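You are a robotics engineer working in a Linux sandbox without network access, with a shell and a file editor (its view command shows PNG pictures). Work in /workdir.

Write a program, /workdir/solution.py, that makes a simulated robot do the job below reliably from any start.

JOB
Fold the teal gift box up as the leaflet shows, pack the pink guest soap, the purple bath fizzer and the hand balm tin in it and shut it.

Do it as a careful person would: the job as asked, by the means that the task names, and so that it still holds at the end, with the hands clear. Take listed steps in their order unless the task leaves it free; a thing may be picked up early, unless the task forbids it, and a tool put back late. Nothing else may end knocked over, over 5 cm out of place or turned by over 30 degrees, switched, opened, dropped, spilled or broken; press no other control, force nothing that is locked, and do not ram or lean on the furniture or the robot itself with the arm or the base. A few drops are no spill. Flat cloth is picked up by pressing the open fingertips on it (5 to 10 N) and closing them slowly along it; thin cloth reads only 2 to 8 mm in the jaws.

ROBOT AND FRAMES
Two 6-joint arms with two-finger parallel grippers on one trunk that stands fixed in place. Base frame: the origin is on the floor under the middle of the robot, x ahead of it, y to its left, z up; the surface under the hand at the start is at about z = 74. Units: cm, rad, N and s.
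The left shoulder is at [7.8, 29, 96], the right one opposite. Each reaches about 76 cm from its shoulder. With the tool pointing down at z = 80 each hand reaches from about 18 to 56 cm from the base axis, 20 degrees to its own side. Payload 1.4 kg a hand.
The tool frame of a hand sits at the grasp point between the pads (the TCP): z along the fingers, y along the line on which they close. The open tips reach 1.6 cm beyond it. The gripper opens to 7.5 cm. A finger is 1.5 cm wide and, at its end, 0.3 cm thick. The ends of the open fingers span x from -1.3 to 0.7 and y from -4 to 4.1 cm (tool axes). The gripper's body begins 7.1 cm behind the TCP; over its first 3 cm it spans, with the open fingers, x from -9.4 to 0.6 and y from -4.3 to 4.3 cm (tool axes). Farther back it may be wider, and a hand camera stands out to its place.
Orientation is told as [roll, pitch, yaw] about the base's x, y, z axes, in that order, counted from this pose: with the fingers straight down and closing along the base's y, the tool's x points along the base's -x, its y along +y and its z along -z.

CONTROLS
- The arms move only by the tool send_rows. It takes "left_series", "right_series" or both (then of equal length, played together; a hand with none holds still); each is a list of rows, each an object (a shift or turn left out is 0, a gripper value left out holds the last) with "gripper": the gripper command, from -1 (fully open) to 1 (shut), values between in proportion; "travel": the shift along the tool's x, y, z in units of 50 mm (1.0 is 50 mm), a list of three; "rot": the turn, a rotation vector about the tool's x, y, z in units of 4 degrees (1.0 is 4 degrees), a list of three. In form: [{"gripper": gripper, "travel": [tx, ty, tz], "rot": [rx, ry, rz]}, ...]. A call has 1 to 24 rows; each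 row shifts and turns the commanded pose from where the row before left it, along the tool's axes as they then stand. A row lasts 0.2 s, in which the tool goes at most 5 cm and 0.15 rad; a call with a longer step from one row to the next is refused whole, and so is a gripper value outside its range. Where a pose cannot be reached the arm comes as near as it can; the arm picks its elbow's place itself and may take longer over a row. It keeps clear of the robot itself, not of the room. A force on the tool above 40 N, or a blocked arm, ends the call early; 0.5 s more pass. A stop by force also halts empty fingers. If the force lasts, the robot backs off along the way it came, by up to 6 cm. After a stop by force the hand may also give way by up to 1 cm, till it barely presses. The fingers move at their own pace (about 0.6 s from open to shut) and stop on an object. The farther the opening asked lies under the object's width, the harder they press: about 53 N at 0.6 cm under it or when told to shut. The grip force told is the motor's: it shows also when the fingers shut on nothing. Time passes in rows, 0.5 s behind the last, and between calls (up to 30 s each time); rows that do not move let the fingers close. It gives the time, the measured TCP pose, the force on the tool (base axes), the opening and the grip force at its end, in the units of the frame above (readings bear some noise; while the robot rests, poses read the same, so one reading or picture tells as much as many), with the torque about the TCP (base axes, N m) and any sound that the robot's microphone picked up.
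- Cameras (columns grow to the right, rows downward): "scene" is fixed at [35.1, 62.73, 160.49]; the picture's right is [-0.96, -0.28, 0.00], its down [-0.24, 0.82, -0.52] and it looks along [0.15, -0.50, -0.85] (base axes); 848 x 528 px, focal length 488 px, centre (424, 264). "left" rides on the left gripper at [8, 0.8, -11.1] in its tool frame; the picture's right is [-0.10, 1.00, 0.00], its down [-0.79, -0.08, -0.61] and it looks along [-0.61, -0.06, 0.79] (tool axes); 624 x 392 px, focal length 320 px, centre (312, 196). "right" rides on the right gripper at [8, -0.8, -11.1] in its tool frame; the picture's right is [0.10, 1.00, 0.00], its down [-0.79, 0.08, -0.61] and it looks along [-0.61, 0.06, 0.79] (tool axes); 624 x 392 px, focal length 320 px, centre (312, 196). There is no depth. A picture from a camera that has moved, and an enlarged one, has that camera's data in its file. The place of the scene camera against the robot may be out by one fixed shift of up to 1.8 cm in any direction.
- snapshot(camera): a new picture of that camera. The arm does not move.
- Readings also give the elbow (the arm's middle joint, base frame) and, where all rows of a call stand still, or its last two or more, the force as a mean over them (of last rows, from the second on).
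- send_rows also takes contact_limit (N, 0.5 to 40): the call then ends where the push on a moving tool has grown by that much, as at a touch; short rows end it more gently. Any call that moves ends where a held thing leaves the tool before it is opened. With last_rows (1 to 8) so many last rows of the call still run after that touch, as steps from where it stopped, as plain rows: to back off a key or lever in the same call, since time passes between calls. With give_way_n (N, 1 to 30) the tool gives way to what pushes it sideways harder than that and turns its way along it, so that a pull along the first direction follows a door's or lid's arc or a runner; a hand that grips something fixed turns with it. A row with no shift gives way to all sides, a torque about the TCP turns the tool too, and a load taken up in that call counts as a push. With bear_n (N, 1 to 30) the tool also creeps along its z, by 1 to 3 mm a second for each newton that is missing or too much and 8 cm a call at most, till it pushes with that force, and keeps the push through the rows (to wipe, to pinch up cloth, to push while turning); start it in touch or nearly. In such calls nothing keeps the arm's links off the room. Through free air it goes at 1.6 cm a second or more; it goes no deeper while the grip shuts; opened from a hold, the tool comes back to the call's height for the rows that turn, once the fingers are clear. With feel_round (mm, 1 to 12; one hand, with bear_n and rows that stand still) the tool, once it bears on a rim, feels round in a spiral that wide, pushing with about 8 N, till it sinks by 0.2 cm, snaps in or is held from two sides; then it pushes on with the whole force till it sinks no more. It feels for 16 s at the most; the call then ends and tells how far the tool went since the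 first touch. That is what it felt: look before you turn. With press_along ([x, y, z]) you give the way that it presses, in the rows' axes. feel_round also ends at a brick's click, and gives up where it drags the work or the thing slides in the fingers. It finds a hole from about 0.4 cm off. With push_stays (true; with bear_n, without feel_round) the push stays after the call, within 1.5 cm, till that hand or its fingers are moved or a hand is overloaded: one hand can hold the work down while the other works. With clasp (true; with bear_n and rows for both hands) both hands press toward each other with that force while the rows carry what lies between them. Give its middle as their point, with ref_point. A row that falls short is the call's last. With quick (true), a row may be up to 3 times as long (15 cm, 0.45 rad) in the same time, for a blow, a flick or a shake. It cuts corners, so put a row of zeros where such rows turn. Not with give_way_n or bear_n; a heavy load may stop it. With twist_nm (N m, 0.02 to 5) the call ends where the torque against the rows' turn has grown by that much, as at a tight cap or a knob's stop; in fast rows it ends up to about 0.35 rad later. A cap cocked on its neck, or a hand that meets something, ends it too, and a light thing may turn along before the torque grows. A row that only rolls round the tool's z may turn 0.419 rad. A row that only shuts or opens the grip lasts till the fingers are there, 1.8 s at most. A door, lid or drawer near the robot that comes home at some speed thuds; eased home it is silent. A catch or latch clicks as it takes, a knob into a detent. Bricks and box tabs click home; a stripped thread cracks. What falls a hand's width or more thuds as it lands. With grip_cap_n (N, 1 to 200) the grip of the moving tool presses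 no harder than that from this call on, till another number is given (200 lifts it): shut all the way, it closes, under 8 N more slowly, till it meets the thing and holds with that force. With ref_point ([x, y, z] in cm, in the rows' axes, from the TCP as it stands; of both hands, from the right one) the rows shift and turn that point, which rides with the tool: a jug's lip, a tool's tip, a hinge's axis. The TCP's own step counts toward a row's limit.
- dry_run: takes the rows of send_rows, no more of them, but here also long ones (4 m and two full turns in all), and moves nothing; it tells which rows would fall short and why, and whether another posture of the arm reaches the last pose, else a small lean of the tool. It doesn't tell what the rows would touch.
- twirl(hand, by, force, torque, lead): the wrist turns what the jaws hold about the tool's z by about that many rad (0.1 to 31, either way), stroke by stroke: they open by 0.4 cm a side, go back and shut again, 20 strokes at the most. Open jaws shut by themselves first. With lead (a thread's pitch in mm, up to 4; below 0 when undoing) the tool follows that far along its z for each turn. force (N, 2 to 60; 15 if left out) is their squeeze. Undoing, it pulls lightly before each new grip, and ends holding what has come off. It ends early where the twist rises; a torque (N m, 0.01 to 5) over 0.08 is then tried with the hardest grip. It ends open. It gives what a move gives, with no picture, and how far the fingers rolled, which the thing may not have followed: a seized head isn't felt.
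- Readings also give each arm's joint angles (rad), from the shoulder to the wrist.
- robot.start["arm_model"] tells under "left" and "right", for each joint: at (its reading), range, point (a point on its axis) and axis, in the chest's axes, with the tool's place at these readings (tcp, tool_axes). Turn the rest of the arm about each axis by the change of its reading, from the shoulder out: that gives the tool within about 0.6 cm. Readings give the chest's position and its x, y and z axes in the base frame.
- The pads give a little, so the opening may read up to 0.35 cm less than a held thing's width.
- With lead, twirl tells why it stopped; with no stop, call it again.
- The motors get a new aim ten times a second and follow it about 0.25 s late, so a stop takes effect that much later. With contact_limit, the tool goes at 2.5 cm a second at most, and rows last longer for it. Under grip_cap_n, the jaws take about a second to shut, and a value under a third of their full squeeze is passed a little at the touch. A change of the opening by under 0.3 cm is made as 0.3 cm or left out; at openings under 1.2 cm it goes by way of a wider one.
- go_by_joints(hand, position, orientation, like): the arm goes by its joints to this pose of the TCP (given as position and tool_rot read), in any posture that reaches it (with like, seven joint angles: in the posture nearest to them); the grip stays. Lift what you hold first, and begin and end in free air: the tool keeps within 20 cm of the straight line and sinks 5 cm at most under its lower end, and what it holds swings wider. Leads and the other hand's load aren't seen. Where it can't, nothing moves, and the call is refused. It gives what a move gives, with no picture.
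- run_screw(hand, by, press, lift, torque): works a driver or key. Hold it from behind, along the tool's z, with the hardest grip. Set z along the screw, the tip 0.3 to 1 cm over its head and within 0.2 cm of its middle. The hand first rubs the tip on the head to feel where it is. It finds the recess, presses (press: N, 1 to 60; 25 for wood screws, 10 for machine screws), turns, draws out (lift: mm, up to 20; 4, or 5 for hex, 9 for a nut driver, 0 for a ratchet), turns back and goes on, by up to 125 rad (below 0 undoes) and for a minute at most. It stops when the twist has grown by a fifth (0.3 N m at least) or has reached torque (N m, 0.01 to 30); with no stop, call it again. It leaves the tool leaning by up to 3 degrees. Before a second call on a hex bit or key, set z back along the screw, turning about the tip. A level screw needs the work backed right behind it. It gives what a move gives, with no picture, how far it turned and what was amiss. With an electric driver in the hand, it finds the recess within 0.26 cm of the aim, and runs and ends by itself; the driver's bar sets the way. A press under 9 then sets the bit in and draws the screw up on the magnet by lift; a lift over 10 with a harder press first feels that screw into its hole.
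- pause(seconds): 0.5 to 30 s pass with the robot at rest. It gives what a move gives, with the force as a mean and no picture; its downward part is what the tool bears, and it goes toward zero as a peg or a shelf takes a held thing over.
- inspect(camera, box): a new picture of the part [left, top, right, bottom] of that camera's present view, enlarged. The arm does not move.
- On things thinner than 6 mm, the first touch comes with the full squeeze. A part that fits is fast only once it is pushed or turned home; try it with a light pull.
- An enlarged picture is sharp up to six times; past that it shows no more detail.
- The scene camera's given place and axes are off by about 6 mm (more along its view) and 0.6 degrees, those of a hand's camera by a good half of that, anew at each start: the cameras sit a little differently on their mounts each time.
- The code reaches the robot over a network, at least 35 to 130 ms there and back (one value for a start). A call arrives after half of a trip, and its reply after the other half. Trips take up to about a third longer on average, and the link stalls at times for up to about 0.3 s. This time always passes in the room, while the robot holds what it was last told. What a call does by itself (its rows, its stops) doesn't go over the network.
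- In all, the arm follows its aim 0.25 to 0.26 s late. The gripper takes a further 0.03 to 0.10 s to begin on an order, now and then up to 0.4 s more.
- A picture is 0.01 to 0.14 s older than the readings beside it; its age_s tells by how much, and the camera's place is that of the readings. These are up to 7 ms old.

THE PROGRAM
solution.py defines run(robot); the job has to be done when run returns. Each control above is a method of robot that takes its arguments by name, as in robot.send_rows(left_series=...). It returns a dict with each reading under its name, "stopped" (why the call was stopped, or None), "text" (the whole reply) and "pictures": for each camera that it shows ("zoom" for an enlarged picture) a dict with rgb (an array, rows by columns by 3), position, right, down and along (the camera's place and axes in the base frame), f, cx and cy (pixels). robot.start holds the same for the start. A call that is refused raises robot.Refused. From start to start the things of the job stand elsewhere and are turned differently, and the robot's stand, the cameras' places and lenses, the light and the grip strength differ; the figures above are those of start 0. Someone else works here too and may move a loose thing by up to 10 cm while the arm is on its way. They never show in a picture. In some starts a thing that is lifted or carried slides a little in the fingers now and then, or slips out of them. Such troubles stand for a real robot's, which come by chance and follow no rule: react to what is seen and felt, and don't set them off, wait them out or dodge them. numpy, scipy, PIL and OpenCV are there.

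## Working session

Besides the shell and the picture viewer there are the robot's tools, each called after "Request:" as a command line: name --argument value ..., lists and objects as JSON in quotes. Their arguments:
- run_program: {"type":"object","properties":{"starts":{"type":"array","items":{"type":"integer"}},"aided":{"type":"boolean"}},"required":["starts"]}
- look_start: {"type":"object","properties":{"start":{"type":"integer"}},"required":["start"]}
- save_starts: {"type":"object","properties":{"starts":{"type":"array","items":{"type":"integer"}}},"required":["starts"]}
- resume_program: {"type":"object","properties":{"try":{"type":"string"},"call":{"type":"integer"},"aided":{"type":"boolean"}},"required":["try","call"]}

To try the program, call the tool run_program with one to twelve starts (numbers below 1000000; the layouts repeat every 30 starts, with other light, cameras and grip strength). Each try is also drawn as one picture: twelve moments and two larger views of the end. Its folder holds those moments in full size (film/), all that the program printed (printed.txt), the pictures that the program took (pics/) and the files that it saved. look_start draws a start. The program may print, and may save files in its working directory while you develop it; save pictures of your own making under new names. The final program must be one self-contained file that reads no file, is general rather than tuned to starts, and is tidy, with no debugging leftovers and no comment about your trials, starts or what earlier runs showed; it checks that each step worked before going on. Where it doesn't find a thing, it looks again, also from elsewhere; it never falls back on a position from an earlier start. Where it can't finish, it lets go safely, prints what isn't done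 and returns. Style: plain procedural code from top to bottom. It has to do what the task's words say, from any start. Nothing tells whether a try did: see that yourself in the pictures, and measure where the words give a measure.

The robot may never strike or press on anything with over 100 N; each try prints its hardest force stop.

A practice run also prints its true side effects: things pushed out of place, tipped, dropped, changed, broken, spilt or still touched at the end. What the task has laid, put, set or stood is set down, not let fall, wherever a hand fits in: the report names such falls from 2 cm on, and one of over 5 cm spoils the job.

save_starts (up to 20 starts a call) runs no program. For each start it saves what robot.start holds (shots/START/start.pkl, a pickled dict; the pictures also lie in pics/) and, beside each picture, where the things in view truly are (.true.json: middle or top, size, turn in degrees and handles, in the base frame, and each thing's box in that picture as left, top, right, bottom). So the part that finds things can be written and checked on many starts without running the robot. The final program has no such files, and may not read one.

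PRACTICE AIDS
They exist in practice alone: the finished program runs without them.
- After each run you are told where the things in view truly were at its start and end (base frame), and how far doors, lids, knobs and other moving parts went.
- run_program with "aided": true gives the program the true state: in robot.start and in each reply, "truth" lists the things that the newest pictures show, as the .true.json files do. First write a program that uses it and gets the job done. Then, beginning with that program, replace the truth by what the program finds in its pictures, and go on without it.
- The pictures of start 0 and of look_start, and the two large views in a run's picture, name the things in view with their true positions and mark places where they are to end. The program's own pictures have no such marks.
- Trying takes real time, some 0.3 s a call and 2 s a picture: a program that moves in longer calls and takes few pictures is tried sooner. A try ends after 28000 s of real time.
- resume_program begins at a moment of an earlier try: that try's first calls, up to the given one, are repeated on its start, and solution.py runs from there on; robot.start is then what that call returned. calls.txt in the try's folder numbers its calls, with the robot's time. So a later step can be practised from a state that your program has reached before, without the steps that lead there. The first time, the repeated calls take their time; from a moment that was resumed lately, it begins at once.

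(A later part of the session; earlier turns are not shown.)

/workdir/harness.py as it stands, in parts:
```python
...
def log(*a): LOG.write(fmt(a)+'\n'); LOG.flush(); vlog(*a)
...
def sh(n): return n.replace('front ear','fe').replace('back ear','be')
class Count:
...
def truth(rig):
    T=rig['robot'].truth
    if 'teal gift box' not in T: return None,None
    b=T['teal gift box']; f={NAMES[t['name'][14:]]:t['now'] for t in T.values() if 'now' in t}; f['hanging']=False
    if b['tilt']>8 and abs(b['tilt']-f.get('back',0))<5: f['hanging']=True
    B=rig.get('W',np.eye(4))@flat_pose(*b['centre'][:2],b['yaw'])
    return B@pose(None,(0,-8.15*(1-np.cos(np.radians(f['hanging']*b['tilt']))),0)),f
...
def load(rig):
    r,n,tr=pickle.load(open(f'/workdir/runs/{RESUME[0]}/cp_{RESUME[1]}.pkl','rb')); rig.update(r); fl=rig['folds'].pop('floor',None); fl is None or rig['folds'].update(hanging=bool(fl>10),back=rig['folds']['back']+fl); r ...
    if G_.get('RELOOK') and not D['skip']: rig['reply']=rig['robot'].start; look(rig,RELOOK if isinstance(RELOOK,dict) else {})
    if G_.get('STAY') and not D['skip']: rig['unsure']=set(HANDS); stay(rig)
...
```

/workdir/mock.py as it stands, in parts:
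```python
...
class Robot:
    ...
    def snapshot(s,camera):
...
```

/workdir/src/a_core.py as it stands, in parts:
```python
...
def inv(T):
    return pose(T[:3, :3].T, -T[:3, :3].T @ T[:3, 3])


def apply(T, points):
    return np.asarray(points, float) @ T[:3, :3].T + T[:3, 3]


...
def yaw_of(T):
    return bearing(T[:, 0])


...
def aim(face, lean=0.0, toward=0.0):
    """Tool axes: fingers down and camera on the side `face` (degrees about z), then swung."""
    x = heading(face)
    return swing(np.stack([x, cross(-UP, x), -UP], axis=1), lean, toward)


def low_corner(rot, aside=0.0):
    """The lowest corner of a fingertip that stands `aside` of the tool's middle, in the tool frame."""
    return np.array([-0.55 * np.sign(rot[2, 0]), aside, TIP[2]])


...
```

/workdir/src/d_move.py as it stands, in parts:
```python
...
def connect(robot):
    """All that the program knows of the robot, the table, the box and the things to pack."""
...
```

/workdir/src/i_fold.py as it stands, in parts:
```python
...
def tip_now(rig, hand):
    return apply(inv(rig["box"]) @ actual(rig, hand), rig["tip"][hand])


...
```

```bash
cd /workdir && python3 - <<'E'
import cv2, numpy as np
d='runs/118_start444/pics/'
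n=['283_left','284_right','323_left','324_right','333_left','334_right','341_left','342_right','351_left','352_right','378_left','379_right','388_left','389_right','416_left','417_right']
ims=[]
for k in n:
    im=cv2.imread(d+k+'.png'); im=cv2.resize(im,(480,302)); cv2.putText(im,k,(5,18),0,0.6,(0,255,255),2); ims.append(im)
cv2.imwrite('/tmp/m.png',np.vstack([np.hstack(ims[i:i+4]) for i in range(0,16,4)]))
E
awk 'NR>=245 && NR<=367' runs/118_start444/calls.txt | awk '{printf "%s:%s:%s ", $1,$2,substr($4,1,4)}'; ls runs/118_start444/film; cat harness.py | head -80; ls
```

```text
245:531.6:send 246:536.3:send 247:539.5:send 248:540.4:send 249:541.2:send 250:541.9:send 251:542.7:send 252:543.8:send 253:546.0:send 254:547.7:send 255:549.5:send 256:550.8:send 257:551.7:send 258:553.6:send 259:554.9:go_b 260:555.6:go_b 261:556.7:send 262:557.9:send 263:558.6:send 264:560.0:send 265:561.3:send 266:562.7:send 267:564.0:send 268:565.4:send 269:566.7:send 270:567.9:send 271:569.1:send 272:570.2:send 273:571.2:send 274:576.0:send 275:579.3:send 276:581.5:send 277:584.4:send 278:584.5:snap 279:584.5:snap 280:590.2:send 281:591.3:send 282:594.8:send 283:597.3:send 284:598.2:send 285:599.2:send 286:603.0:send 287:603.0:snap 288:603.1:snap 289:606.1:send 290:607.6:send 291:608.7:send 292:609.7:send 293:611.0:send 294:614.0:send 295:614.0:snap 296:614.1:snap 297:618.1:send 298:619.2:send 299:622.5:send 300:624.8:send 301:625.8:send 302:626.7:send 303:630.5:send 304:630.5:snap 305:630.6:snap 306:635.6:send 307:638.2:send 308:641.1:send 309:643.1:send 310:647.5:send 311:650.6:send 312:651.6:send 313:652.5:send 314:653.5:send 315:655.0:send 316:657.1:send 317:659.3:send 318:661.1:send 319:662.3:send 320:663.2:send 321:664.4:send 322:665.5:send 323:666.7:send 324:667.4:send 325:668.4:send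 326:669.7:send 327:670.6:send 328:672.0:send 329:676.6:send 330:676.6:snap 331:676.7:snap 332:679.1:send 333:682.9:send 334:684.0:send 335:686.8:send 336:689.1:send 337:690.3:send 338:691.2:send 339:695.0:send 340:695.0:snap 341:695.1:snap 342:700.1:send 343:702.7:send 344:705.6:send 345:707.6:send 346:712.1:send 347:715.3:send 348:716.2:send 349:717.3:send 350:718.2:send 351:719.8:send 352:722.0:send 353:724.6:send 354:726.5:send 355:727.6:send 356:728.5:send 357:729.8:send 358:731.4:send 359:732.6:send 360:733.3:send 361:734.3:send 362:735.6:send 363:736.5:send 364:737.9:send 365:742.5:send 366:742.6:snap 367:742.6:snap 00_0s.png
01_34s.png
02_62s.png
03_102s.png
04_130s.png
05_179s.png
06_227s.png
07_318s.png
08_402s.png
09_565s.png
10_664s.png
11_743s.png

# ======== dev harness
import pickle,sys,time,os
np.set_printoptions(precision=1,suppress=True,linewidth=200)
G_=globals(); G_.setdefault('OVERRIDE',0); G_.setdefault('RESUME',None); G_.setdefault('UNTIL',99); G_.setdefault('MAXSTEPS',999)
LOG=open('log.txt','w'); STEPS=open('steps.txt','w'); D={'stage':0,'k':0,'skip':0,'n':0,'old':{},'steps':0}
def fmt(a): return re.sub(r'\[ ','[',re.sub(r' +',' ',' '.join(map(str,a)))).replace(' ]',']')
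def vlog(*a): STEPS.write(fmt(a)+'\n'); STEPS.flush()
def log(*a): LOG.write(fmt(a)+'\n'); LOG.flush(); vlog(*a)
_print=print
def print(*a): _print(*a); log('!!',*a)
NAMES={'left side':'side-','right side':'side+','left front ear':'front ear-','right front ear':'front ear+','left back ear':'back ear-','right back ear':'back ear+','front wall':'front','wall top':'top','inner wall':'inner','back wall':'back','lid':'lid','left lid wing':'wing-','right lid wing':'wing+','lid flap':'flap'}
ITEMS={'soap':'pink guest soap','fizzer':'purple bath fizzer','tin':'hand balm tin'}
def sh(n): return n.replace('front ear','fe').replace('back ear','be')
class Count:
    def __init__(s,robot,n=0): s.r=robot; s.n=n; s.start=robot.start; s.Refused=robot.Refused; s.truth={}; s.note(robot.start)
    def note(s,r):
        for t in r.get('truth',[]): s.truth[t['name']]=t
        for l in r.get('text','').split('\n'):
            if 'heard' in l: log('  SOUND',r.get('time_s'),l[:100])
            if 'short by' in l or 'stopped' in l[:12]: log('  STOP',r.get('time_s'),l[:220])
    def __getattr__(s,k):
        f=getattr(s.r,k)
        def g(**kw):
            s.n+=1; r=f(**kw); s.note(r); return r
        return g
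def truth(rig):
    T=rig['robot'].truth
    if 'teal gift box' not in T: return None,None
    b=T['teal gift box']; f={NAMES[t['name'][14:]]:t['now'] for t in T.values() if 'now' in t}; f['hanging']=False
    if b['tilt']>8 and abs(b['tilt']-f.get('back',0))<5: f['hanging']=True
    B=rig.get('W',np.eye(4))@flat_pose(*b['centre'][:2],b['yaw'])
    return B@pose(None,(0,-8.15*(1-np.cos(np.radians(f['hanging']*b['tilt']))),0)),f
def packed(p): return {**{k:v for k,v in p.items() if k not in('rgb','votes','ridge')},'jpg':cv2.imencode('.png',p['rgb'])[1]}
def wrapf(name):
    def deco(g):
        f=G_[name]; G_[name]=lambda *a,**k: g(f,*a,**k)
    return deco
def callers():
    f=sys._getframe(); out=[]
    while f:
        if f.f_code.co_name not in('callers','<lambda>','_','glide'): out.append(f'{f.f_code.co_name}:{f.f_lineno-f.f_code.co_firstlineno}')
        f=f.f_back
    return '<'.join(out[:2])
@wrapf('glide')
def _(f,rig,paths,*a,**k):
    for h,p in paths.items():
        q=joints(rig,h); worst=(0,None)
        for w in p:
            q,m=solve_joints(rig['arm'][h],w[0],q,limits(rig,h)); worst=max(worst,(m,q),key=lambda x:x[0])
        if worst[0]>.4: log('  MISS',h,round(worst[0],1),np.round(worst[1],2).tolist(),callers())
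    try: f(rig,paths,*a,**k)
    finally:
        if 'box' in rig and 'transit' not in callers():
            B=rig['box']; s=f"   {rig['reply']['time_s']:.0f} {callers().split('<')[0]}"
            for h in paths: s+=f" {h[0].upper()}{tip_now(rig,h)} F{B[:3,:3].T@felt(rig,h)}"
            T,A=truth(rig)
            if T is not None:
                E=inv(B)@T; s+=f" box{E[:2,3]} {yaw_of(E):.0f} t{rig['robot'].truth['teal gift box']['tilt']} "+' '.join(f"{sh(n)}={v:.0f}" for n,v in A.items() if abs(v-D['old'].get(n,0))>1.5)
                D['old'].update({n:v for n,v in A.items() if abs(v-D['old'].get(n,0))>1.5})
            vlog(s)
@wrapf('grip')
def _(f,rig,h,w,**k):
    r=f(rig,h,w,**k)
    if w==0: vlog('   grip',h,r)
    return r
@wrapf('take')
def _(f,rig,h):
    p=f(rig,h); D.setdefault('pics',[]).append(p); D['pics']=D['pics'][-2:]; return p
@wrapf('agreement')
def _(f,*a): D['agree']=f(*a); return D['agree']
@wrapf('look')
def _(f,rig,expected):
    if D['skip']: return
    before=(rig['box'],dict(rig['folds'])); t=time.process_time()
    try: f(rig,expected)
    except RuntimeError as e:
        log('  LOOK FAILED',e)
        if not OVERRIDE: raise
    finally:
a.png
all.png
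b.png
build.py
clear.py
d2.py
d3.py
d4.py
design.py
dev.py
ed.py
exp
exp.py
exp_lid.py
exph.py
exph_old.py
grid.py
harness.py
kin1.py
kin2.py
kin3.py
kk.py
lg.sh
lidstat.py
light.py
lk.py
lkall.py
mock.py
mockall.sh
mont.py
o1.txt
o2.txt
obs.pkl
obs2.pkl
old
pics
plat.py
rect.py
rect2.py
rp.py
rs.sh
runs
shape.py
shots
sm.sh
solution.py
src
st.sh
start0
stiff.py
t.py
tips.py
tt.py
verify.py
vm.py
```

View /tmp/m.png

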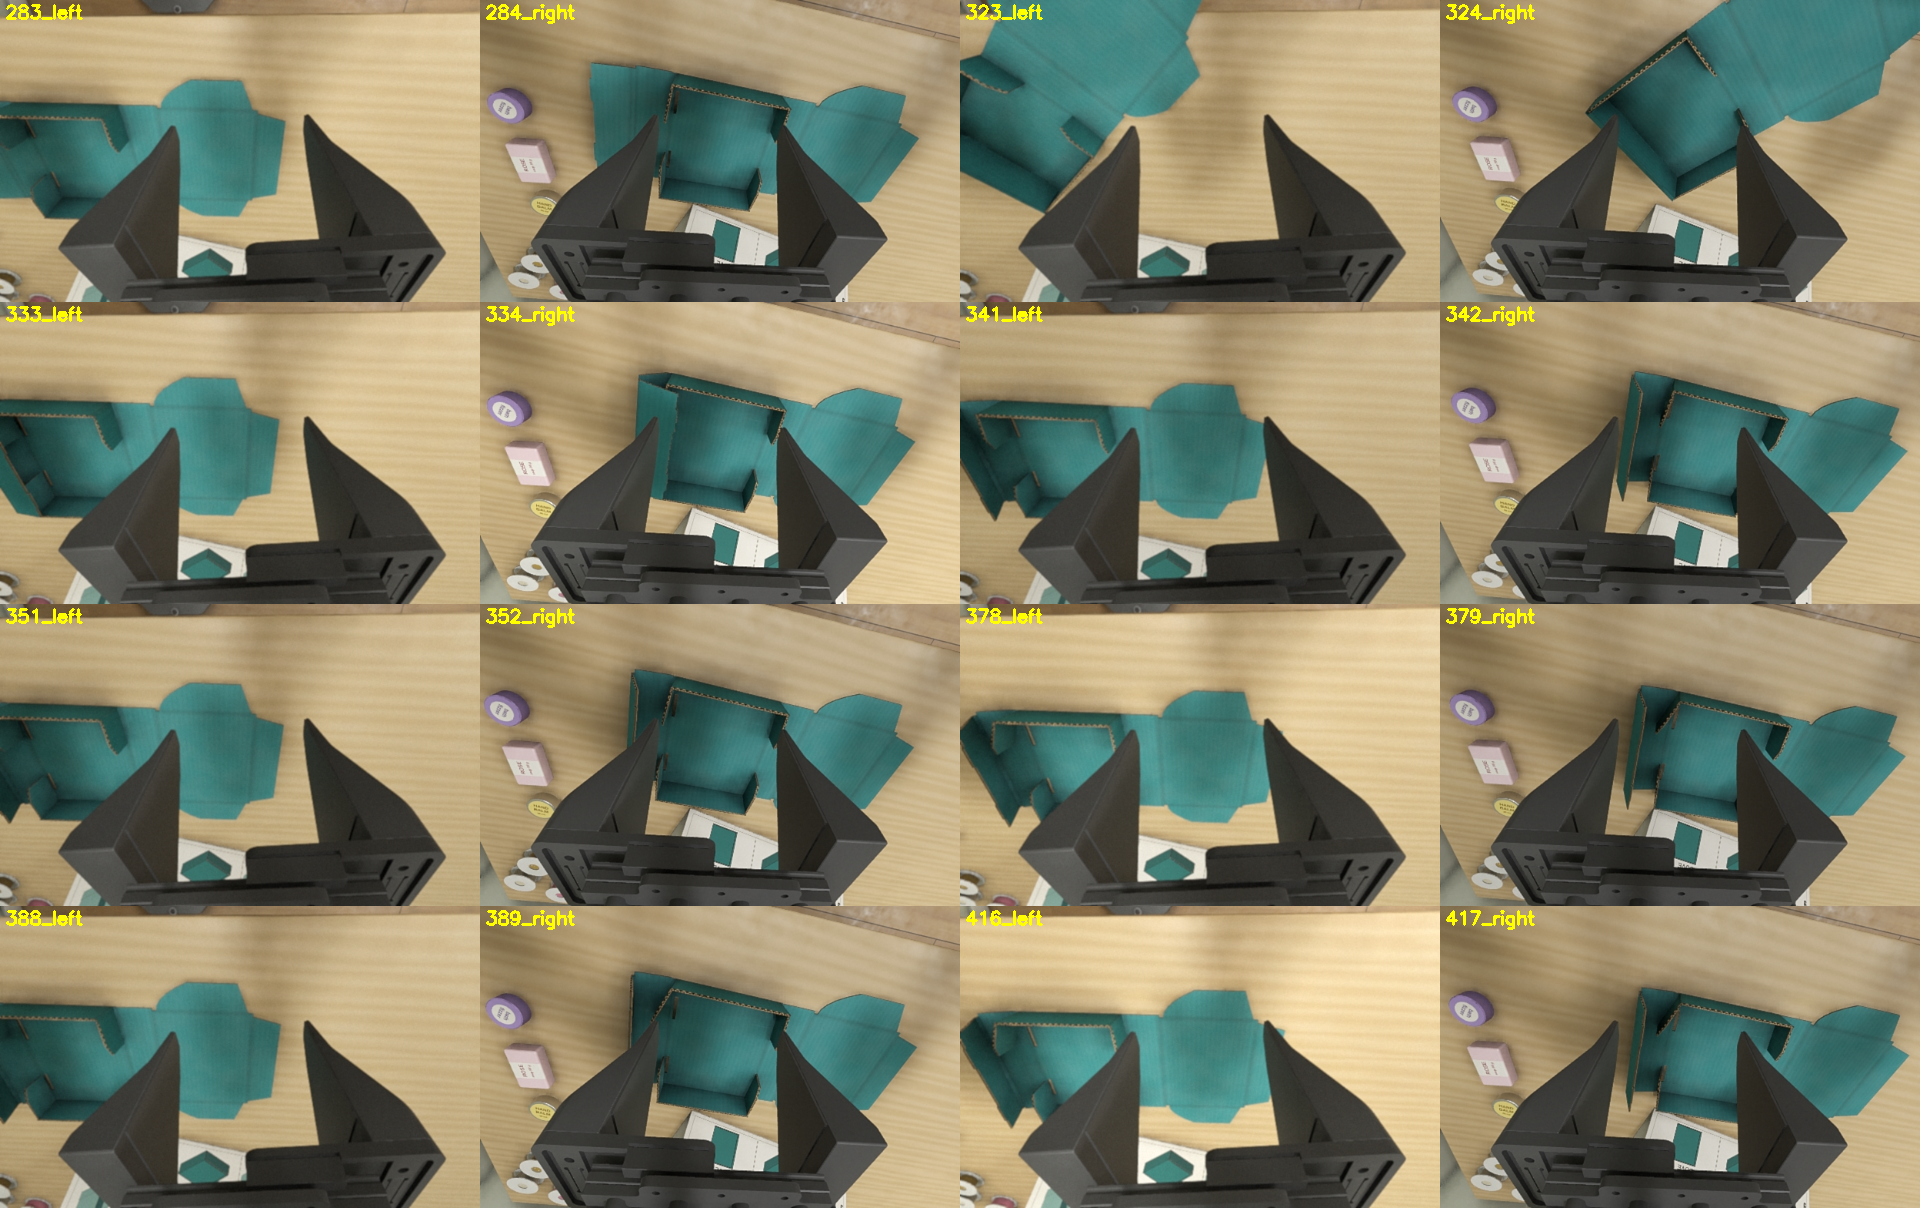

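```bash
cd /workdir && sed -n 80,200p harness.py; cat build.py sm.sh st.sh rs.sh; ls exp
```

```text
    finally:
        T,A=truth(rig); D['n']+=1
        pickle.dump({'pics':[packed(p) for p in D['pics']],'before':before,'expected':expected,'truth':(T,A),'wood':rig['wood'],'after':(rig['box'],rig['folds'])},open(f"look_{rig['robot'].n:03d}.pkl",'wb'))
    s=f"  look{rig['robot'].n} {rig['box'][:2,3]} {yaw_of(rig['box']):.0f} ag{D['agree']:.2f}"
    if T is None: log(s,*[f"{sh(n)}={rig['folds'][n]:.0f}" for n in expected]); return
    E=inv(T)@rig['box']
    log(s,f"err{E[:2,3]} {yaw_of(E):.1f}",*[f"{sh(n)}={rig['folds'][n]:.0f}/{A.get(n,0):.0f}" for n in A if n in expected or abs(rig['folds'][n]-A[n])>(12 if n!='hanging' else .5)])
    if OVERRIDE:
        if np.linalg.norm(E[:2,3])>1.5 or abs(yaw_of(E))>4: rig['box']=T; log('  OVERRIDE pose')
        for n in A:
            if abs(rig['folds'][n]-A[n])>(6 if n in expected else 15): rig['folds'][n]=A[n]; log('  OVERRIDE',n)
@wrapf('find_thing')
def _(f,rig,p,name,*a):
    r=f(rig,p,name,*a); t=rig['robot'].truth.get(ITEMS[name])
    pickle.dump({'pic':packed(p),'wood':rig['wood'],'edge':rig['edge'],'box':rig['box'],'off':rig.get('off'),'truth':{n:rig['robot'].truth.get(v) for n,v in ITEMS.items()}},open(f"thing_{rig['robot'].n:03d}.pkl",'wb'))
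    e=r and t and np.r_[r[0][:2,3]-apply(rig['W'],t['centre'])[:2],wrap(2*(yaw_of(r[0])-t['yaw']-rig['off'][2]))/2*(name=='soap')]
    (log if 'approach' in callers() or (r and t and np.abs(e/(1,1,5)).max()>1) else vlog)(f"  thing{rig['robot'].n}",name,r and (r[0][:2,3],round(yaw_of(r[0])),int(r[1])),'err',e)
    return r
@wrapf('map_table')
def _(f,rig,pics):
    pickle.dump({'pics':[packed(p) for p in pics],'wood':rig['wood'],'box':rig['box']},open('map.pkl','wb')); f(rig,pics)
    b=rig['robot'].truth.get('teal gift box')
    if b: rig['off']=np.r_[rig['box'][:2,3]-b['centre'][:2],wrap(yaw_of(rig['box'])-b['yaw'])]; rig['W']=rig['box']@inv(flat_pose(*b['centre'][:2],b['yaw']))
    log('box',rig['box'][:2,3],round(yaw_of(rig['box'])),'off',rig.get('off'),'edge',round(edge_at(rig,0),1),round(bearing(rig['edge'][0]),1),'dq',*[np.degrees(rig['dq'][h]) for h in HANDS],'misfit',np.array(D['misfits']).max().round(1),len(D['misfits']),*D['lines'][-2:])
@wrapf('strongest_line')
def _(f,*a): r=f(*a); D.setdefault('lines',[]).append(np.array(r)); return r
@wrapf('calibrate')
def _(f,*a): r=f(*a); D['misfits']=r[1]; return r
@wrapf('stroke')
def _(f,rig,h,rot,pts,*a): log('  stroke',h,pts[0][:2],pts[-1][:2],'lean',round(np.degrees(np.arccos(-rot[2,2])))); f(rig,h,rot,pts,*a)
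@wrapf('push_once')
def _(f,rig,g): f(rig,g); log('  predicted',rig['box'][:2,3],round(yaw_of(rig['box'])))
@wrapf('push_blank')
def _(f,*a):
    if not D['skip']: f(*a)
def save(rig,tag):
    name=f"{D['stage']}.{D['k']}"; pickle.dump(({k:v for k,v in rig.items() if k!='robot'}|{'reply':{k:v for k,v in rig['reply'].items() if k!='pictures'}},rig['robot'].n,rig['robot'].truth),open(f'cp_{name}.pkl','wb'))
    log(f"CP {name} call {rig['robot'].n} t{rig['reply']['time_s']:.0f}",tag)
def load(rig):
    r,n,tr=pickle.load(open(f'/workdir/runs/{RESUME[0]}/cp_{RESUME[1]}.pkl','rb')); rig.update(r); fl=rig['folds'].pop('floor',None); fl is None or rig['folds'].update(hanging=bool(fl>10),back=rig['folds']['back']+fl); rig['robot'].n=n; rig['robot'].truth={**tr,**rig['robot'].truth}
    if G_.get('RELOOK') and not D['skip']: rig['reply']=rig['robot'].start; look(rig,RELOOK if isinstance(RELOOK,dict) else {})
    if G_.get('STAY') and not D['skip']: rig['unsure']=set(HANDS); stay(rig)
@wrapf('carry_out')
def _(f,rig,what,*a,**k):
    if what not in('pushing the blank','moving the box'):
        D['k']+=1
        if D['skip']>D['k']: return
        if D['skip']: D['skip']=0; load(rig)
        D['steps']+=1; save(rig,what)
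        if D['steps']>MAXSTEPS: raise SystemExit
    f(rig,what,*a,**k)
for i_,n_ in enumerate(['get_bearings','clear_table','fold_sides','fold_ears','fold_front_wall','fold_lid','pack','shut']):
    @wrapf(n_)
    def _(f,rig,i=i_,n=n_):
        D['stage'],D['k']=i,0
        if RESUME:
            s,k=map(int,RESUME[1].split('.'))
            if i<s: return
            if i==s: D['skip']=k; load(rig)
        if i and not D['skip']: save(rig,n)
        if i>UNTIL: raise SystemExit
        f(rig)
@wrapf('run')
def _(f,robot):
    t=time.time()
    try: f(Count(robot))
    except SystemExit: pass
    log('END wall',round(time.time()-t),'cpu',round(time.process_time()))
import sys,glob
parts=[open(f).read() for f in sorted(glob.glob('/workdir/src/*.py'))]
opts=[a for a in sys.argv[1:] if '=' in a]
parts+=['\n'+'\n'.join(opts)+'\n']*bool(opts)+[open(f).read() for f in sys.argv[1:] if '=' not in f]
open('/workdir/solution.py','w').write(''.join(parts))
#!/bin/bash
# short summary of a run: troubles, misses, big look errors
n=$(ls -d /workdir/runs/* | tail -1 | xargs basename | cut -d_ -f1); n=${1:-$n}
python3 - $n <<'P'
import sys,glob,re,os
for d in sorted(glob.glob(f'/workdir/runs/{sys.argv[1]}*')):
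    print('==',d.split('/')[-1]); cp='0'; vals=[]; ags=[]
    if not os.path.exists(d+'/log.txt'): print(open(d+'/printed.txt').read()); continue
    L=open(d+'/log.txt').read().split('\n')
    for l in L:
        if l.startswith('CP'): cp=l.split()[1]+'@'+l.split()[3]
        elif l.startswith('box'): print(' ',l.split(' dq')[0])
        elif l.startswith('!!') or 'MISS' in l or 'FAILED' in l or ('STOP' in l and not(cp[:3]=='4.2' and 'left the' in l)) or ('SOUND' in l and 'click' not in l): print('  ',cp,re.sub(r'; the commanded.*','',l)[:150])
        m=re.match(r' look(\d+) .*ag([\d.]+)(?: err\[(\S+) (\S+)\] (\S+))?(.*)',l)
        if m:
            ags.append(float(m[2]))
            if m[3] and (abs(float(m[3]))>1 or abs(float(m[4]))>1 or abs(float(m[5]))>3): print('  ',cp,l[:120])
            vals+=[v for v in m[6].split() if not v.startswith(('top','inner')) and not(cp[0]=='2' and v[:2] in('fe','be'))]
    print('   strokes',sum('stroke' in l for l in L),'agmin',min(ags,default=0),' '.join(vals))
    if 'Traceback' in open(d+'/printed.txt').read(): print(open(d+'/printed.txt').read()[-600:])
P
#!/bin/bash
# st.sh RUN CP [lines]
grep -A${3:-14} "^CP $2 " /workdir/runs/$1/steps.txt | cut -c1-170
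#!/bin/bash
# rs.sh RUN CP [opts]: builds for a resume and prints the call number
r=$1; c=$2; shift; shift; cd /workdir; python3 build.py OVERRIDE=1 "RESUME=('$r','$c')" "$@" harness.py; grep "^CP $c " runs/$r/log.txt
x_base.py
x_clear.py
x_lid.py
x_split.py
x_stroke.py
x_stroke2.py
```

```bash
cd /workdir && cat src/d_move.py; sed -n 1,25p src/a_core.py; sed -n 92,126p src/a_core.py; sed -n 1,62p src/b_model.py
```

```text
# ---------------------------------------------------------------- moving

STIFFNESS = np.array([80.0, 80, 80, 10, 10, 10])          # of the joints' control, N m per rad
FLEX = np.radians([0.15, 0.05, 0.02, 0.6, 0.55, 0.4])      # beyond the motors, rad per N m
FRICTION = np.array([0.4, 0.7, 0.7, 0.06, 0.06, 0.06])    # N m
NO_PUSH = np.zeros(3)


def connect(robot):
    """All that the program knows of the robot, the table, the box and the things to pack."""
    start = robot.start
    return {"robot": robot, "reply": start, "clicks": 0,
            "arm": {h: make_arm(start, h) for h in HANDS},
            "command": {h: read_pose(start, h) for h in HANDS},
            "width": {h: start[h + "_grip_width"] for h in HANDS},
            "aim": {}, "unsure": set(), "tip": {h: TIP for h in HANDS},
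            "dq": {h: np.zeros(6) for h in HANDS}, "mount": {h: np.zeros(6) for h in HANDS},
            "cast": {}, "wood": {}, "folds": dict.fromkeys(CREASES, 0.0) | {"hanging": False}, "things": {}}


def motor_torque(rig, hand):
    q = read_joints(rig["reply"], hand)
    return STIFFNESS * (solve_joints(rig["arm"][hand], rig["command"][hand], q)[0] - q)


def joints(rig, hand):
    """The true joint angles."""
    return read_joints(rig["reply"], hand) + rig["dq"][hand] - FLEX * motor_torque(rig, hand)


def actual(rig, hand):
    arm, reply = rig["arm"][hand], rig["reply"]
    return forward(arm, joints(rig, hand))[0] @ inv(forward(arm, read_joints(reply, hand))[0]) @ read_pose(reply, hand)


def levers(arm, q, tip):
    """Joint torques (N m) per newton at the fingertips."""
    T, points, axes = forward(arm, q)
    return np.cross(axes, apply(T, tip) - points) / 100


def felt(rig, hand):
    """The force that the fingertips exert, from how far the joints lag behind their command."""
    lever = levers(rig["arm"][hand], read_joints(rig["reply"], hand), rig["tip"][hand])
    return np.linalg.lstsq(lever / FRICTION[:, None], motor_torque(rig, hand) / FRICTION, rcond=None)[0]


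def aimed(rig, hand):
    return rig["aim"].get(hand) or (actual(rig, hand), NO_PUSH, rig["width"][hand])


def limits(rig, hand):
    """The range of the true joint angles that moves are planned in: short of the ends, the elbow never straight."""
    span = rig["arm"][hand]["range"] + rig["dq"][hand][:, None] + (0.05, -0.05)
    span[2, 0] = 0.55
    return span


def command_for(rig, hand, q, push):
    """The pose to command so that the arm stands at the true joint angles q and exerts the force `push`."""
    arm = rig["arm"][hand]
    return forward(arm, q - rig["dq"][hand] + levers(arm, q, rig["tip"][hand]) @ push * (1 / STIFFNESS + FLEX))[0]


def rows_between(A, B, step=4.9, twist=0.145):
    d = inv(A) @ B
    return max(1, int(np.ceil(max(np.linalg.norm(d[:3, 3]) / step, np.linalg.norm(turn_vec(d[:3, :3])) / twist) - 1e-6)))


def send(rig, commands, **options):
    """Plays equally long lists of (commanded pose, opening) for one or both hands."""
    rows, poses = {h: [] for h in commands}, {h: [rig["command"][h]] for h in commands}
    for goals in zip(*commands.values()):
        count = max(rows_between(poses[h][-1], goal) for h, (goal, _) in zip(commands, goals))
        for hand, (goal, width) in zip(commands, goals):
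            first, rig["width"][hand] = poses[hand][-1], width
            for t in (np.arange(count) + 1) / count:
                poses[hand].append(blend(first, goal, t))
                step = inv(poses[hand][-2]) @ poses[hand][-1]
                rows[hand].append({"travel": (step[:3, 3] / 5).tolist(), "gripper": float(np.clip(1 - width / 3.75, -1, 1)),
                                   "rot": (np.degrees(turn_vec(step[:3, :3])) / 4).tolist()})
    for first in range(0, len(rows[hand]), 24):
        reply = rig["reply"] = rig["robot"].send_rows(**{h + "_series": r[first:first + 24] for h, r in rows.items()}, **options)
        short = re.search(r"\(row (\d+):[^)]*short by ([\d.]+) cm", reply["text"])
        for hand in commands:
            rig["command"][hand] = poses[hand][:first + 25][-1]
            if short:
                A, B = poses[hand][first + int(short[1]) - 1:][:2]
                rig["command"][hand] = blend(B, A, min(1, float(short[2]) / max(0.1, np.linalg.norm(B[:3, 3] - A[:3, 3]))))
        if reply["stopped"]:
            rig["command"] = {h: read_pose(reply, h) for h in HANDS}
        rig["clicks"] += sum(line.count("click") for line in re.findall(r"heard: (.*)", reply["text"]))
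        if short or reply["stopped"]:
            rig["unsure"] = set(HANDS)
            rig["aim"].clear()
            raise RuntimeError(reply["stopped"] or "an arm fell short of its way")


def glide(rig, paths, step=2.5, **options):
    """Moves through waypoints (tool pose, force to exert, opening or None), `step` cm a row."""
    commands = {h: [] for h in paths}
    last = {h: aimed(rig, h) for h in paths}
    q = {h: joints(rig, h) for h in paths}
    for k in range(max(len(p) for p in paths.values())):
        goals = {h: p[min(k, len(p) - 1)] for h, p in paths.items()}
        goals = {h: (T, push, last[h][2] if width is None else width) for h, (T, push, width) in goals.items()}
        count = max(max(rows_between(last[h][0], goals[h][0], step, min(0.13, 0.08 * step + 0.03)),
                        int(np.ceil(np.linalg.norm(goals[h][1] - last[h][1]) / (4 * step)))) for h in paths)
        for h in paths:
            (A, push_a, width_a), (B, push_b, width_b) = last[h], goals[h]
            for t in (np.arange(count) + 1) / count:
                q[h] = solve_joints(rig["arm"][h], blend(A, B, t), q[h], limits(rig, h))[0]
                commands[h].append((command_for(rig, h, q[h], push_a + t * (push_b - push_a)), width_a + t * (width_b - width_a)))
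        last = goals
    rig["aim"].update(last)
    send(rig, commands, **options)


def best_joints(rig, hand, T, q=None):
    """Joint angles for a pose, with the wrist rolled whichever way reaches it, and their miss."""
    q = joints(rig, hand) if q is None else q
    best = None
    for roll in (q[5], -1.4, 0, 1.4):
        found = solve_joints(rig["arm"][hand], T, np.r_[q[:5], roll], limits(rig, hand))
        if best is None or found[1] < best[1] - 0.05:
            best = found
        if found[1] < 0.05:
            break
    return best


def reaches(rig, hand, T):
    q, miss = best_joints(rig, hand, T)
    return miss < 0.1 and q[2] > 0.7


def plain(T, width=None):
    return T, NO_PUSH, width


def transit(rig, goals):
    """Goes up till clear of the box, over to each goal by the joints, and down to it."""
    height = max(8, 3.5 + np.concatenate(panel_corners(panel_poses(rig["folds"])))[:, 2].max())
    paths = {}
    for hand, (T, _, width) in goals.items():
        arm, now = rig["arm"][hand], actual(rig, hand)
        first, last = (raised(P, max(0, TABLE + height + TIP[2] - P[2, 3])) for P in (now, T))
        qa = solve_joints(arm, first, joints(rig, hand), limits(rig, hand))[0]
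        qb = best_joints(rig, hand, last, qa)[0]
        paths[hand] = [plain(now), plain(forward(arm, qa)[0])]
        paths[hand] += [plain(forward(arm, qa + t * (qb - qa))[0], width) for t in (0.25, 0.5, 0.75, 1)] + [plain(T)] * 2
    glide(rig, paths, 3.5)


def make_room(rig, hand, y):
    """Parks the other hand, unless it is well clear of this one's work at y."""
    s = -SIDE[hand]
    if s * actual(rig, other(hand))[1, 3] < min(s * y + 24, 33):
        transit(rig, {other(hand): plain(tool_at((28, 35 * s, 94), aim(180 - 20 * s)))})


def grip(rig, hand, width, **options):
    """Moves the fingers alone, and gives the opening that they come to."""
    rig["aim"][hand] = (*aimed(rig, hand)[:2], width)
    send(rig, {hand: [(rig["command"][hand], width)]}, **options)
    return rig["reply"][hand + "_grip_width"]


def let_go(rig, hand, width=3.0):
    grip(rig, hand, width)
    glide(rig, {hand: [plain(backed(aimed(rig, hand)[0], 4))]}, 2)


def retreat(rig, hand, distance):
    now = actual(rig, hand)
    glide(rig, {hand: [plain(backed(now, 0.5)), plain(backed(now, distance))]})


def stay(rig):
    """Tells the arms to stand where they are, so that their commanded poses are known again after a stop."""
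    for hand in sorted(rig["unsure"], reverse=True):
        reply = rig["reply"]
        try:
            rig["reply"] = rig["robot"].go_by_joints(hand=hand, position=list(reply[hand + "_position"]),
                                                     orientation=list(reply[hand + "_tool_rot"]), like=list(reply[hand + "_joint angles"]))
        except rig["robot"].Refused:
            continue
        rig["command"][hand] = read_pose(reply, hand)
        rig["aim"].pop(hand, None)
        rig["unsure"].discard(hand)


def stand_clear(rig):
    """After a mishap: both hands let go and draw back."""
    for hand in ("right", "left") * 2:
        try:
            stay(rig)
            if actual(rig, hand)[2, 3] < TABLE + 8 or rig["reply"][hand + "_gripper_force"] > 3 or hand in rig["unsure"]:
                opening = rig["reply"][hand + "_grip_width"]
                grip(rig, hand, min(7.5, opening + 3.5) if opening > 0.1 else 1.2)
                retreat(rig, hand, 8)
        except RuntimeError as error:
            print(f"The {hand} hand was held up in drawing back: {error}")
    stay(rig)
"""Folds the teal gift box as its leaflet shows, packs the soap, the fizzer and the tin, and shuts it.

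The arms are first calibrated on the flat blank. After each step a jointed model of the box is
fitted to both hand cameras' pictures, and the step is repeated if its creases aren't as they
should be. A RuntimeError stands for a step that went wrong. Units: cm, N, degrees.
"""
import re

import numpy as np
import cv2
from scipy.spatial.transform import Rotation

TABLE = 74.0
HANDS = ("left", "right")
SIDE = {"left": 1, "right": -1}
TIP = np.array([0.0, 0.0, 1.6])           # middle of the shut fingertips, tool frame
APEXES = np.array([[0.55, -3.9, 1.6], [0.55, 3.9, 1.6]])    # the open fingertips' corners on the camera's side
SHOULDER = {hand: np.array([6.0, 30.0 * SIDE[hand]]) for hand in HANDS}
UP = np.array([0.0, 0.0, 1.0])
TEAL = 0.3                                # log(green / red) above which a pixel is card
GLARE = np.log(245)                       # log(brightness) above which a colour is washed out


# ---------------------------------------------------------------- geometry

def heading(deg):
    return np.array([np.cos(np.radians(deg)), np.sin(np.radians(deg)), 0.0])


def swing(rot, lean, toward):
    """Swings the fingers by `lean` degrees toward the direction `toward`."""
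    return turn(cross(heading(toward), UP) * np.radians(lean)) @ rot


def aim(face, lean=0.0, toward=0.0):
    """Tool axes: fingers down and camera on the side `face` (degrees about z), then swung."""
    x = heading(face)
    return swing(np.stack([x, cross(-UP, x), -UP], axis=1), lean, toward)


def low_corner(rot, aside=0.0):
    """The lowest corner of a fingertip that stands `aside` of the tool's middle, in the tool frame."""
    return np.array([-0.55 * np.sign(rot[2, 0]), aside, TIP[2]])


def backed(T, distance):
    return T @ pose(None, (0, 0, -distance))


def raised(T, height):
    return pose(None, (0, 0, height)) @ T


def tool_at(point, rot, on_tool=TIP):
    """Tool pose that brings the point `on_tool` to `point`."""
    return pose(rot, np.asarray(point, float) - rot @ on_tool)


# ---------------------------------------------------------------- arms



# ---------------------------------------------------------------- the blank

THICK = 0.26
MIDDLE = np.array([0.0, 5.6, 0.0])        # the blank's centre of mass


def mirrored(outline):
    return [(-u, v) for u, v in reversed(outline)]


def both_halves(half):
    return half + mirrored(half)


def make_panels():
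    """Each panel of the flat blank: parent, a point of its crease, the crease's direction, outline.
    Box frame: origin under the middle of the floor, u across, v toward the lid, z up."""
    panels = {"floor": (None, (0, 0), (1, 0, 0), both_halves([(9.65, -8.15), (9.65, 8.15)])),
              "front": ("floor", (0, -8.15), (-1, 0, 0), both_halves([(9.75, -13.45), (9.7, -8.15)])),
              "top": ("front", (0, -13.45), (-1, 0, 0), both_halves([(9.3, -14.2), (9.3, -13.45)])),
              "inner": ("top", (0, -14.2), (-1, 0, 0),
                        both_halves([(3.4, -19.3), (3.8, -19.62), (6.8, -19.62), (7.2, -19.3),
                                     (9.0, -19.3), (9.3, -14.2)])),
              "back": ("floor", (0, 8.15), (1, 0, 0), both_halves([(9.6, 8.15), (9.6, 13.45)])),
              "lid": ("back", (0, 13.45), (1, 0, 0), both_halves([(9.2, 13.45), (9.2, 28.8)])),
              "flap": ("lid", (0, 28.8), (1, 0, 0), both_halves([(8.65, 28.8), (7.5, 33.25)]))}
    for s, sign in (("+", 1), ("-", -1)):
        for name, parent, at, axis, outline in (
                ("side", "floor", (9.65, 0), (0, -sign, 0), [(9.65, -7.9), (14.9, -7.9), (14.9, 7.9), (9.65, 7.9)]),
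                ("front ear", "side" + s, (0, -7.9), (-1, 0, 0),
                 [(9.9, -7.9), (9.9, -13.85), (13.65, -13.85), (14.7, -11.8), (14.7, -7.9)]),
                ("back ear", "side" + s, (0, 7.9), (1, 0, 0),
                 [(14.7, 7.9), (14.7, 11.8), (13.65, 13.85), (9.9, 13.85), (9.9, 7.9)]),
                ("wing", "lid", (9.2, 0), (0, -sign, 0),
                 [(9.2, 14.1), (9.9, 14.2), (10.75, 14.65), (11.7, 15.6), (12.75, 17.25), (13.6, 19.0),
                  (13.6, 26.3), (9.2, 28.2)])):
            panels[name + s] = (parent, (sign * at[0], at[1]), axis, outline if sign > 0 else mirrored(outline))
    return {name: {"parent": parent, "crease": np.array([*at, THICK / 2]), "axis": np.array(axis, float),
                   "outline": np.array(outline)} for name, (parent, at, axis, outline) in panels.items()}


PANELS = make_panels()
CREASES = list(PANELS)[1:]
LID_CREASE = np.array([0, 8.15, 5.43])    # with the back wall upright
SLOTS = [np.array([(a, -7.85), (a, -7.35), (b, -7.35), (b, -7.85)]) for a, b in ((3.55, 7.15), (-7.15, -3.55))]


def hinge(name, angle):
    return about(PANELS[name]["crease"], PANELS[name]["axis"] * np.radians(angle))


def panel_poses(folds):
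    """Pose of each panel in the box frame, for the creases' angles. A box that is bent at its back
    crease rocks on it: either the tray lies on the table, or the lid does and the tray is hanging."""
    poses = {"floor": hinge("back", -folds["back"] if folds.get("hanging") else 0)}
    for name in CREASES:
        parent = poses[PANELS[name]["parent"]]
        poses[name] = parent @ hinge(name, folds[name]) if folds.get(name) else parent
    return poses
```

```bash
cd /workdir && python3 build.py UNTIL=4 harness.py && tail -3 solution.py
```

```text
    try: f(Count(robot))
    except SystemExit: pass
    log('END wall',round(time.time()-t),'cpu',round(time.process_time()))
```

Request:
run_program --starts '[444]' --aided true

```text
start 444: the program ran to its end; ended at 545 s after 255 calls; force stops 0; side effects: none; picture: runs/119_start444/film.png
truly, at the start (base frame, cm): teal gift box middle [37.8, 15.4, 74.1], turned -11.0 degrees; pink guest soap middle [31.9, -9.1, 75.2], turned -78.0 degrees; teal gift box inside top [37.9, 15.6, 74.3], turned -11.0 degrees; purple bath fizzer middle [23.6, -4.3, 75.1], turned 38.0 degrees; hand balm tin middle [47.2, -12.9, 75.0], turned 87.0 degrees; teal gift box left side middle [25.7, 17.7, 74.1], turned to 0.0 degrees (shut 90.0, open 0.0); teal gift box left front ear middle [23.8, 7.1, 74.1], turned to -0.0 degrees (shut 90.0, open 0.0); teal gift box front wall middle [35.9, 4.8, 74.1], turned to -0.0 degrees (shut 90.0, open 0.0); teal gift box wall top middle [35.3, 1.8, 74.1], turned to -0.0 degrees (shut 90.0, open 0.0); teal gift box left back ear middle [27.7, 28.2, 74.1], turned to 0.0 degrees (shut 90.0, open 0.0); teal gift box back wall middle [39.8, 26.1, 74.1], turned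 to -0.0 degrees (shut 90.0, open 0.0); teal gift box inner wall middle [34.8, -1.0, 74.1], turned to -0.0 degrees (shut 90.0, open 0.0); teal gift box right side middle [50.0, 13.2, 74.1], turned to 0.0 degrees (shut 90.0, open 0.0); teal gift box right front ear middle [48.0, 2.6, 74.1], turned to -0.0 degrees (shut 90.0, open 0.0); teal gift box right back ear middle [51.9, 23.8, 74.1], turned to 0.0 degrees (shut 90.0, open 0.0); teal gift box left lid wing middle [30.7, 38.6, 74.1], turned to 0.0 degrees (shut 90.0, open 0.0)
truly, at the end (base frame, cm): teal gift box middle [39.6, -6.6, 74.2], turned -7.0 degrees; pink guest soap middle [45.4, -37.3, 75.2], turned -180.0 degrees; teal gift box inside top [39.6, -6.5, 74.3], turned -7.0 degrees; purple bath fizzer middle [36.0, -37.6, 75.1], turned -30.0 degrees; hand balm tin middle [55.5, -37.5, 75.0], turned 77.0 degrees; teal gift box left side middle [30.0, -5.5, 76.8], turned to 90.1 degrees (shut 90.0, open 0.0); teal gift box left front ear middle [32.0, -13.7, 76.8], turned to 89.6 degrees (shut 90.0, open 0.0); teal gift box wall top middle [38.6, -14.4, 79.5], turned to 87.2 degrees (shut 90.0, open 0.0); teal gift box left back ear middle [33.8, 2.1, 76.8], turned to 86.9 degrees (shut 90.0, open 0.0); teal gift box left lid wing middle [30.9, 16.0, 74.2], turned to 1.3 degrees (shut 90.0, open 0.0); teal gift box inner wall middle [38.7, -14.1, 76.9], turned to 92.0 degrees (shut 90.0, open 0.0); teal gift box front wall middle [38.6, -14.8, 76.8], turned to 89.5 degrees (shut 90.0, open 0.0); teal gift box lid flap middle [43.2, 24.1, 74.2], turned to 0.0 degrees (shut 90.0, open 0.0); teal gift box lid middle [42.0, 14.3, 74.1], turned to 0.0 degrees (shut 90.0, open 0.0); teal gift box back wall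 middle [40.8, 4.1, 74.2], turned to -0.0 degrees (shut 90.0, open 0.0); teal gift box right back ear middle [47.2, 0.6, 76.8], turned to 85.4 degrees (shut 90.0, open 0.0)
truly, parts that move: teal gift box left side turns from 90 (shut) to 0 (open) degrees: 0 at the start, 0 to 161.5 on the way, 90.1 at the end; teal gift box left front ear turns from 90 (shut) to 0 (open) degrees: -0 at the start, -78.9 to 155.3 on the way, 89.6 at the end; teal gift box front wall turns from 90 (shut) to 0 (open) degrees: -0 at the start, -0.8 to 90.5 on the way, 89.5 at the end; teal gift box wall top turns from 90 (shut) to 0 (open) degrees: -0 at the start, -0.1 to 98 on the way, 87.2 at the end; teal gift box left back ear turns from 90 (shut) to 0 (open) degrees: 0 at the start, -78.9 to 158.8 on the way, 86.9 at the end; teal gift box back wall turns from 90 (shut) to 0 (open) degrees: -0 at the start, -1.8 to 1.5 on the way, -0 at the end; teal gift box inner wall turns from 90 (shut) to 0 (open) degrees: -0 at the start, -0 to 109.7 on the way, 92 at the end; teal gift box right side turns from 90 (shut) to 0 (open) degrees: 0 at the start, 0 to 161.5 on the way, 90.1 at the end
```

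```bash
cd /workdir && ls runs | tail -2; ./st.sh 119_start444 4.2 110
```

```text
118_start449
119_start444
CP 4.2 call 223 t487 the front wall
 495 hold_down:8 L[1.7 1.8 0.6] F[-0.1 0.6 -22.1] box[0.3 0.2] 0 t0 front=8
 500 raise_front:14 R[1.4 -21.6 0.2] F[0.1 0.5 -1.3] box[0.3 0.2] 0 t0 
 505 raise_front:16 R[-1.3 -8.4 8.3] F[-0.9 1.1 0.3] box[0.3 0.2] 0 t0 side-=88 fe-=89 front=87 top=6 inner=5 fe+=89
 508 raise_front:21 R[-1.6 -11.7 8.4] F[1.5 2.9 -1.] box[0.3 0.2] 0 t0 front=90
 509 push_over:10 R[-2.1 -7.3 8.2] F[0.6 4.2 -4.6] box[0.3 0.2] 0 t0 top=12 inner=9
 510 push_over:10 R[-2.1 -6.6 7.8] F[0.3 5.6 -5.3] box[0.3 0.2] 0 t0 top=26 inner=12
 510 push_over:10 R[-2.1 -5.8 7.1] F[-0.2 4.8 -4.6] box[0.3 0.2] 0 t0 top=47
 512 raise_front:26 R[-2. -5.3 5.2] F[-0.6 0.5 -8.2] box[0.3 0.2] 0 t0 side-=89 top=88
 514 retreat:2 L[1.5 9.3 9.4] F[-0.5 1. 2.1] box[0.3 0.2] 0 t0 top=92 inner=10
 515 roll_front:12 R[-2.6 -4.9 4.2] F[-1.3 0.4 -6.2] box[0.3 -0.2] 0 t0 top=98 inner=14 side+=90
 517 roll_front:12 R[-2.9 -4.8 2.4] F[-1.1 0.1 -6.2] box[0.2 -0.4] 0 t0 inner=34
 518 roll_front:12 R[-3.3 -5.6 1.2] F[-0.8 -0.1 -5.5] box[0. -0.8] 0 t0 inner=47
 519 roll_front:12 R[-3.4 -6.4 1.] F[-0.1 0.6 -6.8] box[-0.1 -0.5] 1 t0 inner=60
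 STOP 521.4 stopped in row 3 (right hand): the held thing left the tool; the commanded pose is now the measured one
 521 roll_front:12 R[-3.3 -6.4 0.9] F[0. -0. -0.1] box[0. 0.1] 1 t0 front=89 top=80 inner=84
 524 roll_front:12 R[-2.8 -6.1 1.1] F[0.2 -0. 1.4] box[0.4 0.3] 2 t1 
 525 roll_front:17 R[-2.9 -7.8 1.] F[0.1 -0.1 0.7] box[0.5 0.4] 0 t0 top=70 inner=110
 grip right 0.83
 527 fold_front:14 R[-2.9 -7.8 1.] F[-0.2 0.1 -5.8] box[0.5 0.4] 0 t0 top=74 inner=106
 SOUND 529.1 heard: click, click
 529 fold_front:14 R[-2.9 -7.8 0.7] F[-0.7 0.1 -10.4] box[0.5 0.4] 0 t0 top=81 inner=100
 530 fold_front:17 R[-2.9 -7.8 0.7] F[-0.2 -0.2 0.3] box[0.5 0.4] 0 t0 
 532 let_go:2 R[-3.8 -8.1 4.3] F[-0.3 -0.3 1.6] box[0.5 0.4] 0 t0 
 540 press_top:5 R[-0. -7.9 5.7] F[-0.9 0.7 -25.6] box[0.5 0.4] 0 t0 front=90 top=87 inner=92
 542 press_top:6 R[0. -8. 8.7] F[-0.4 0.4 1.8] box[0.5 0.4] 0 t0 
 look255 [39.8 -6.8] -6 ag0.95 err[-0.3 -0.2] -0.0 front=90/90 top=89/87 inner=108/92
CP 5.0 call 255 t545 fold_lid
END wall 730 cpu 13
```

```bash
cd /workdir && cat > exp/x_444.py <<'E'

def run(robot):
    robot=Count(robot); rig=connect(robot)
    r,n,tr=pickle.load(open('/workdir/runs/119_start444/cp_4.2.pkl','rb'))
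    for k in r:
        if k not in('reply','command','width','aim'): rig[k]=r[k]
    def show(tag):
        T,A=truth(rig); E=inv(rig['box'])@T
        log(tag,'box',E[:2,3],round(yaw_of(E),1),'tilt',robot.truth['teal gift box']['tilt'],{sh(k):v for k,v in A.items()},'tip',tip_now(rig,'right'),rig['reply']['right_grip_width'])
    rot=aim(180,14,0); rig['tip']['right']=low_corner(rot)
    log(robot.start['text'][:300])
    for c in('scene','left','right'): robot.snapshot(camera=c)
    show('start')
    for n,t in robot.truth.items():
        if 'wall' in n or 'ear' in n: log(n,apply(inv(truth(rig)[0])@rig['W'],t['centre']))
E
python3 build.py harness.py exp/x_444.py
```

```text
(no output)
```

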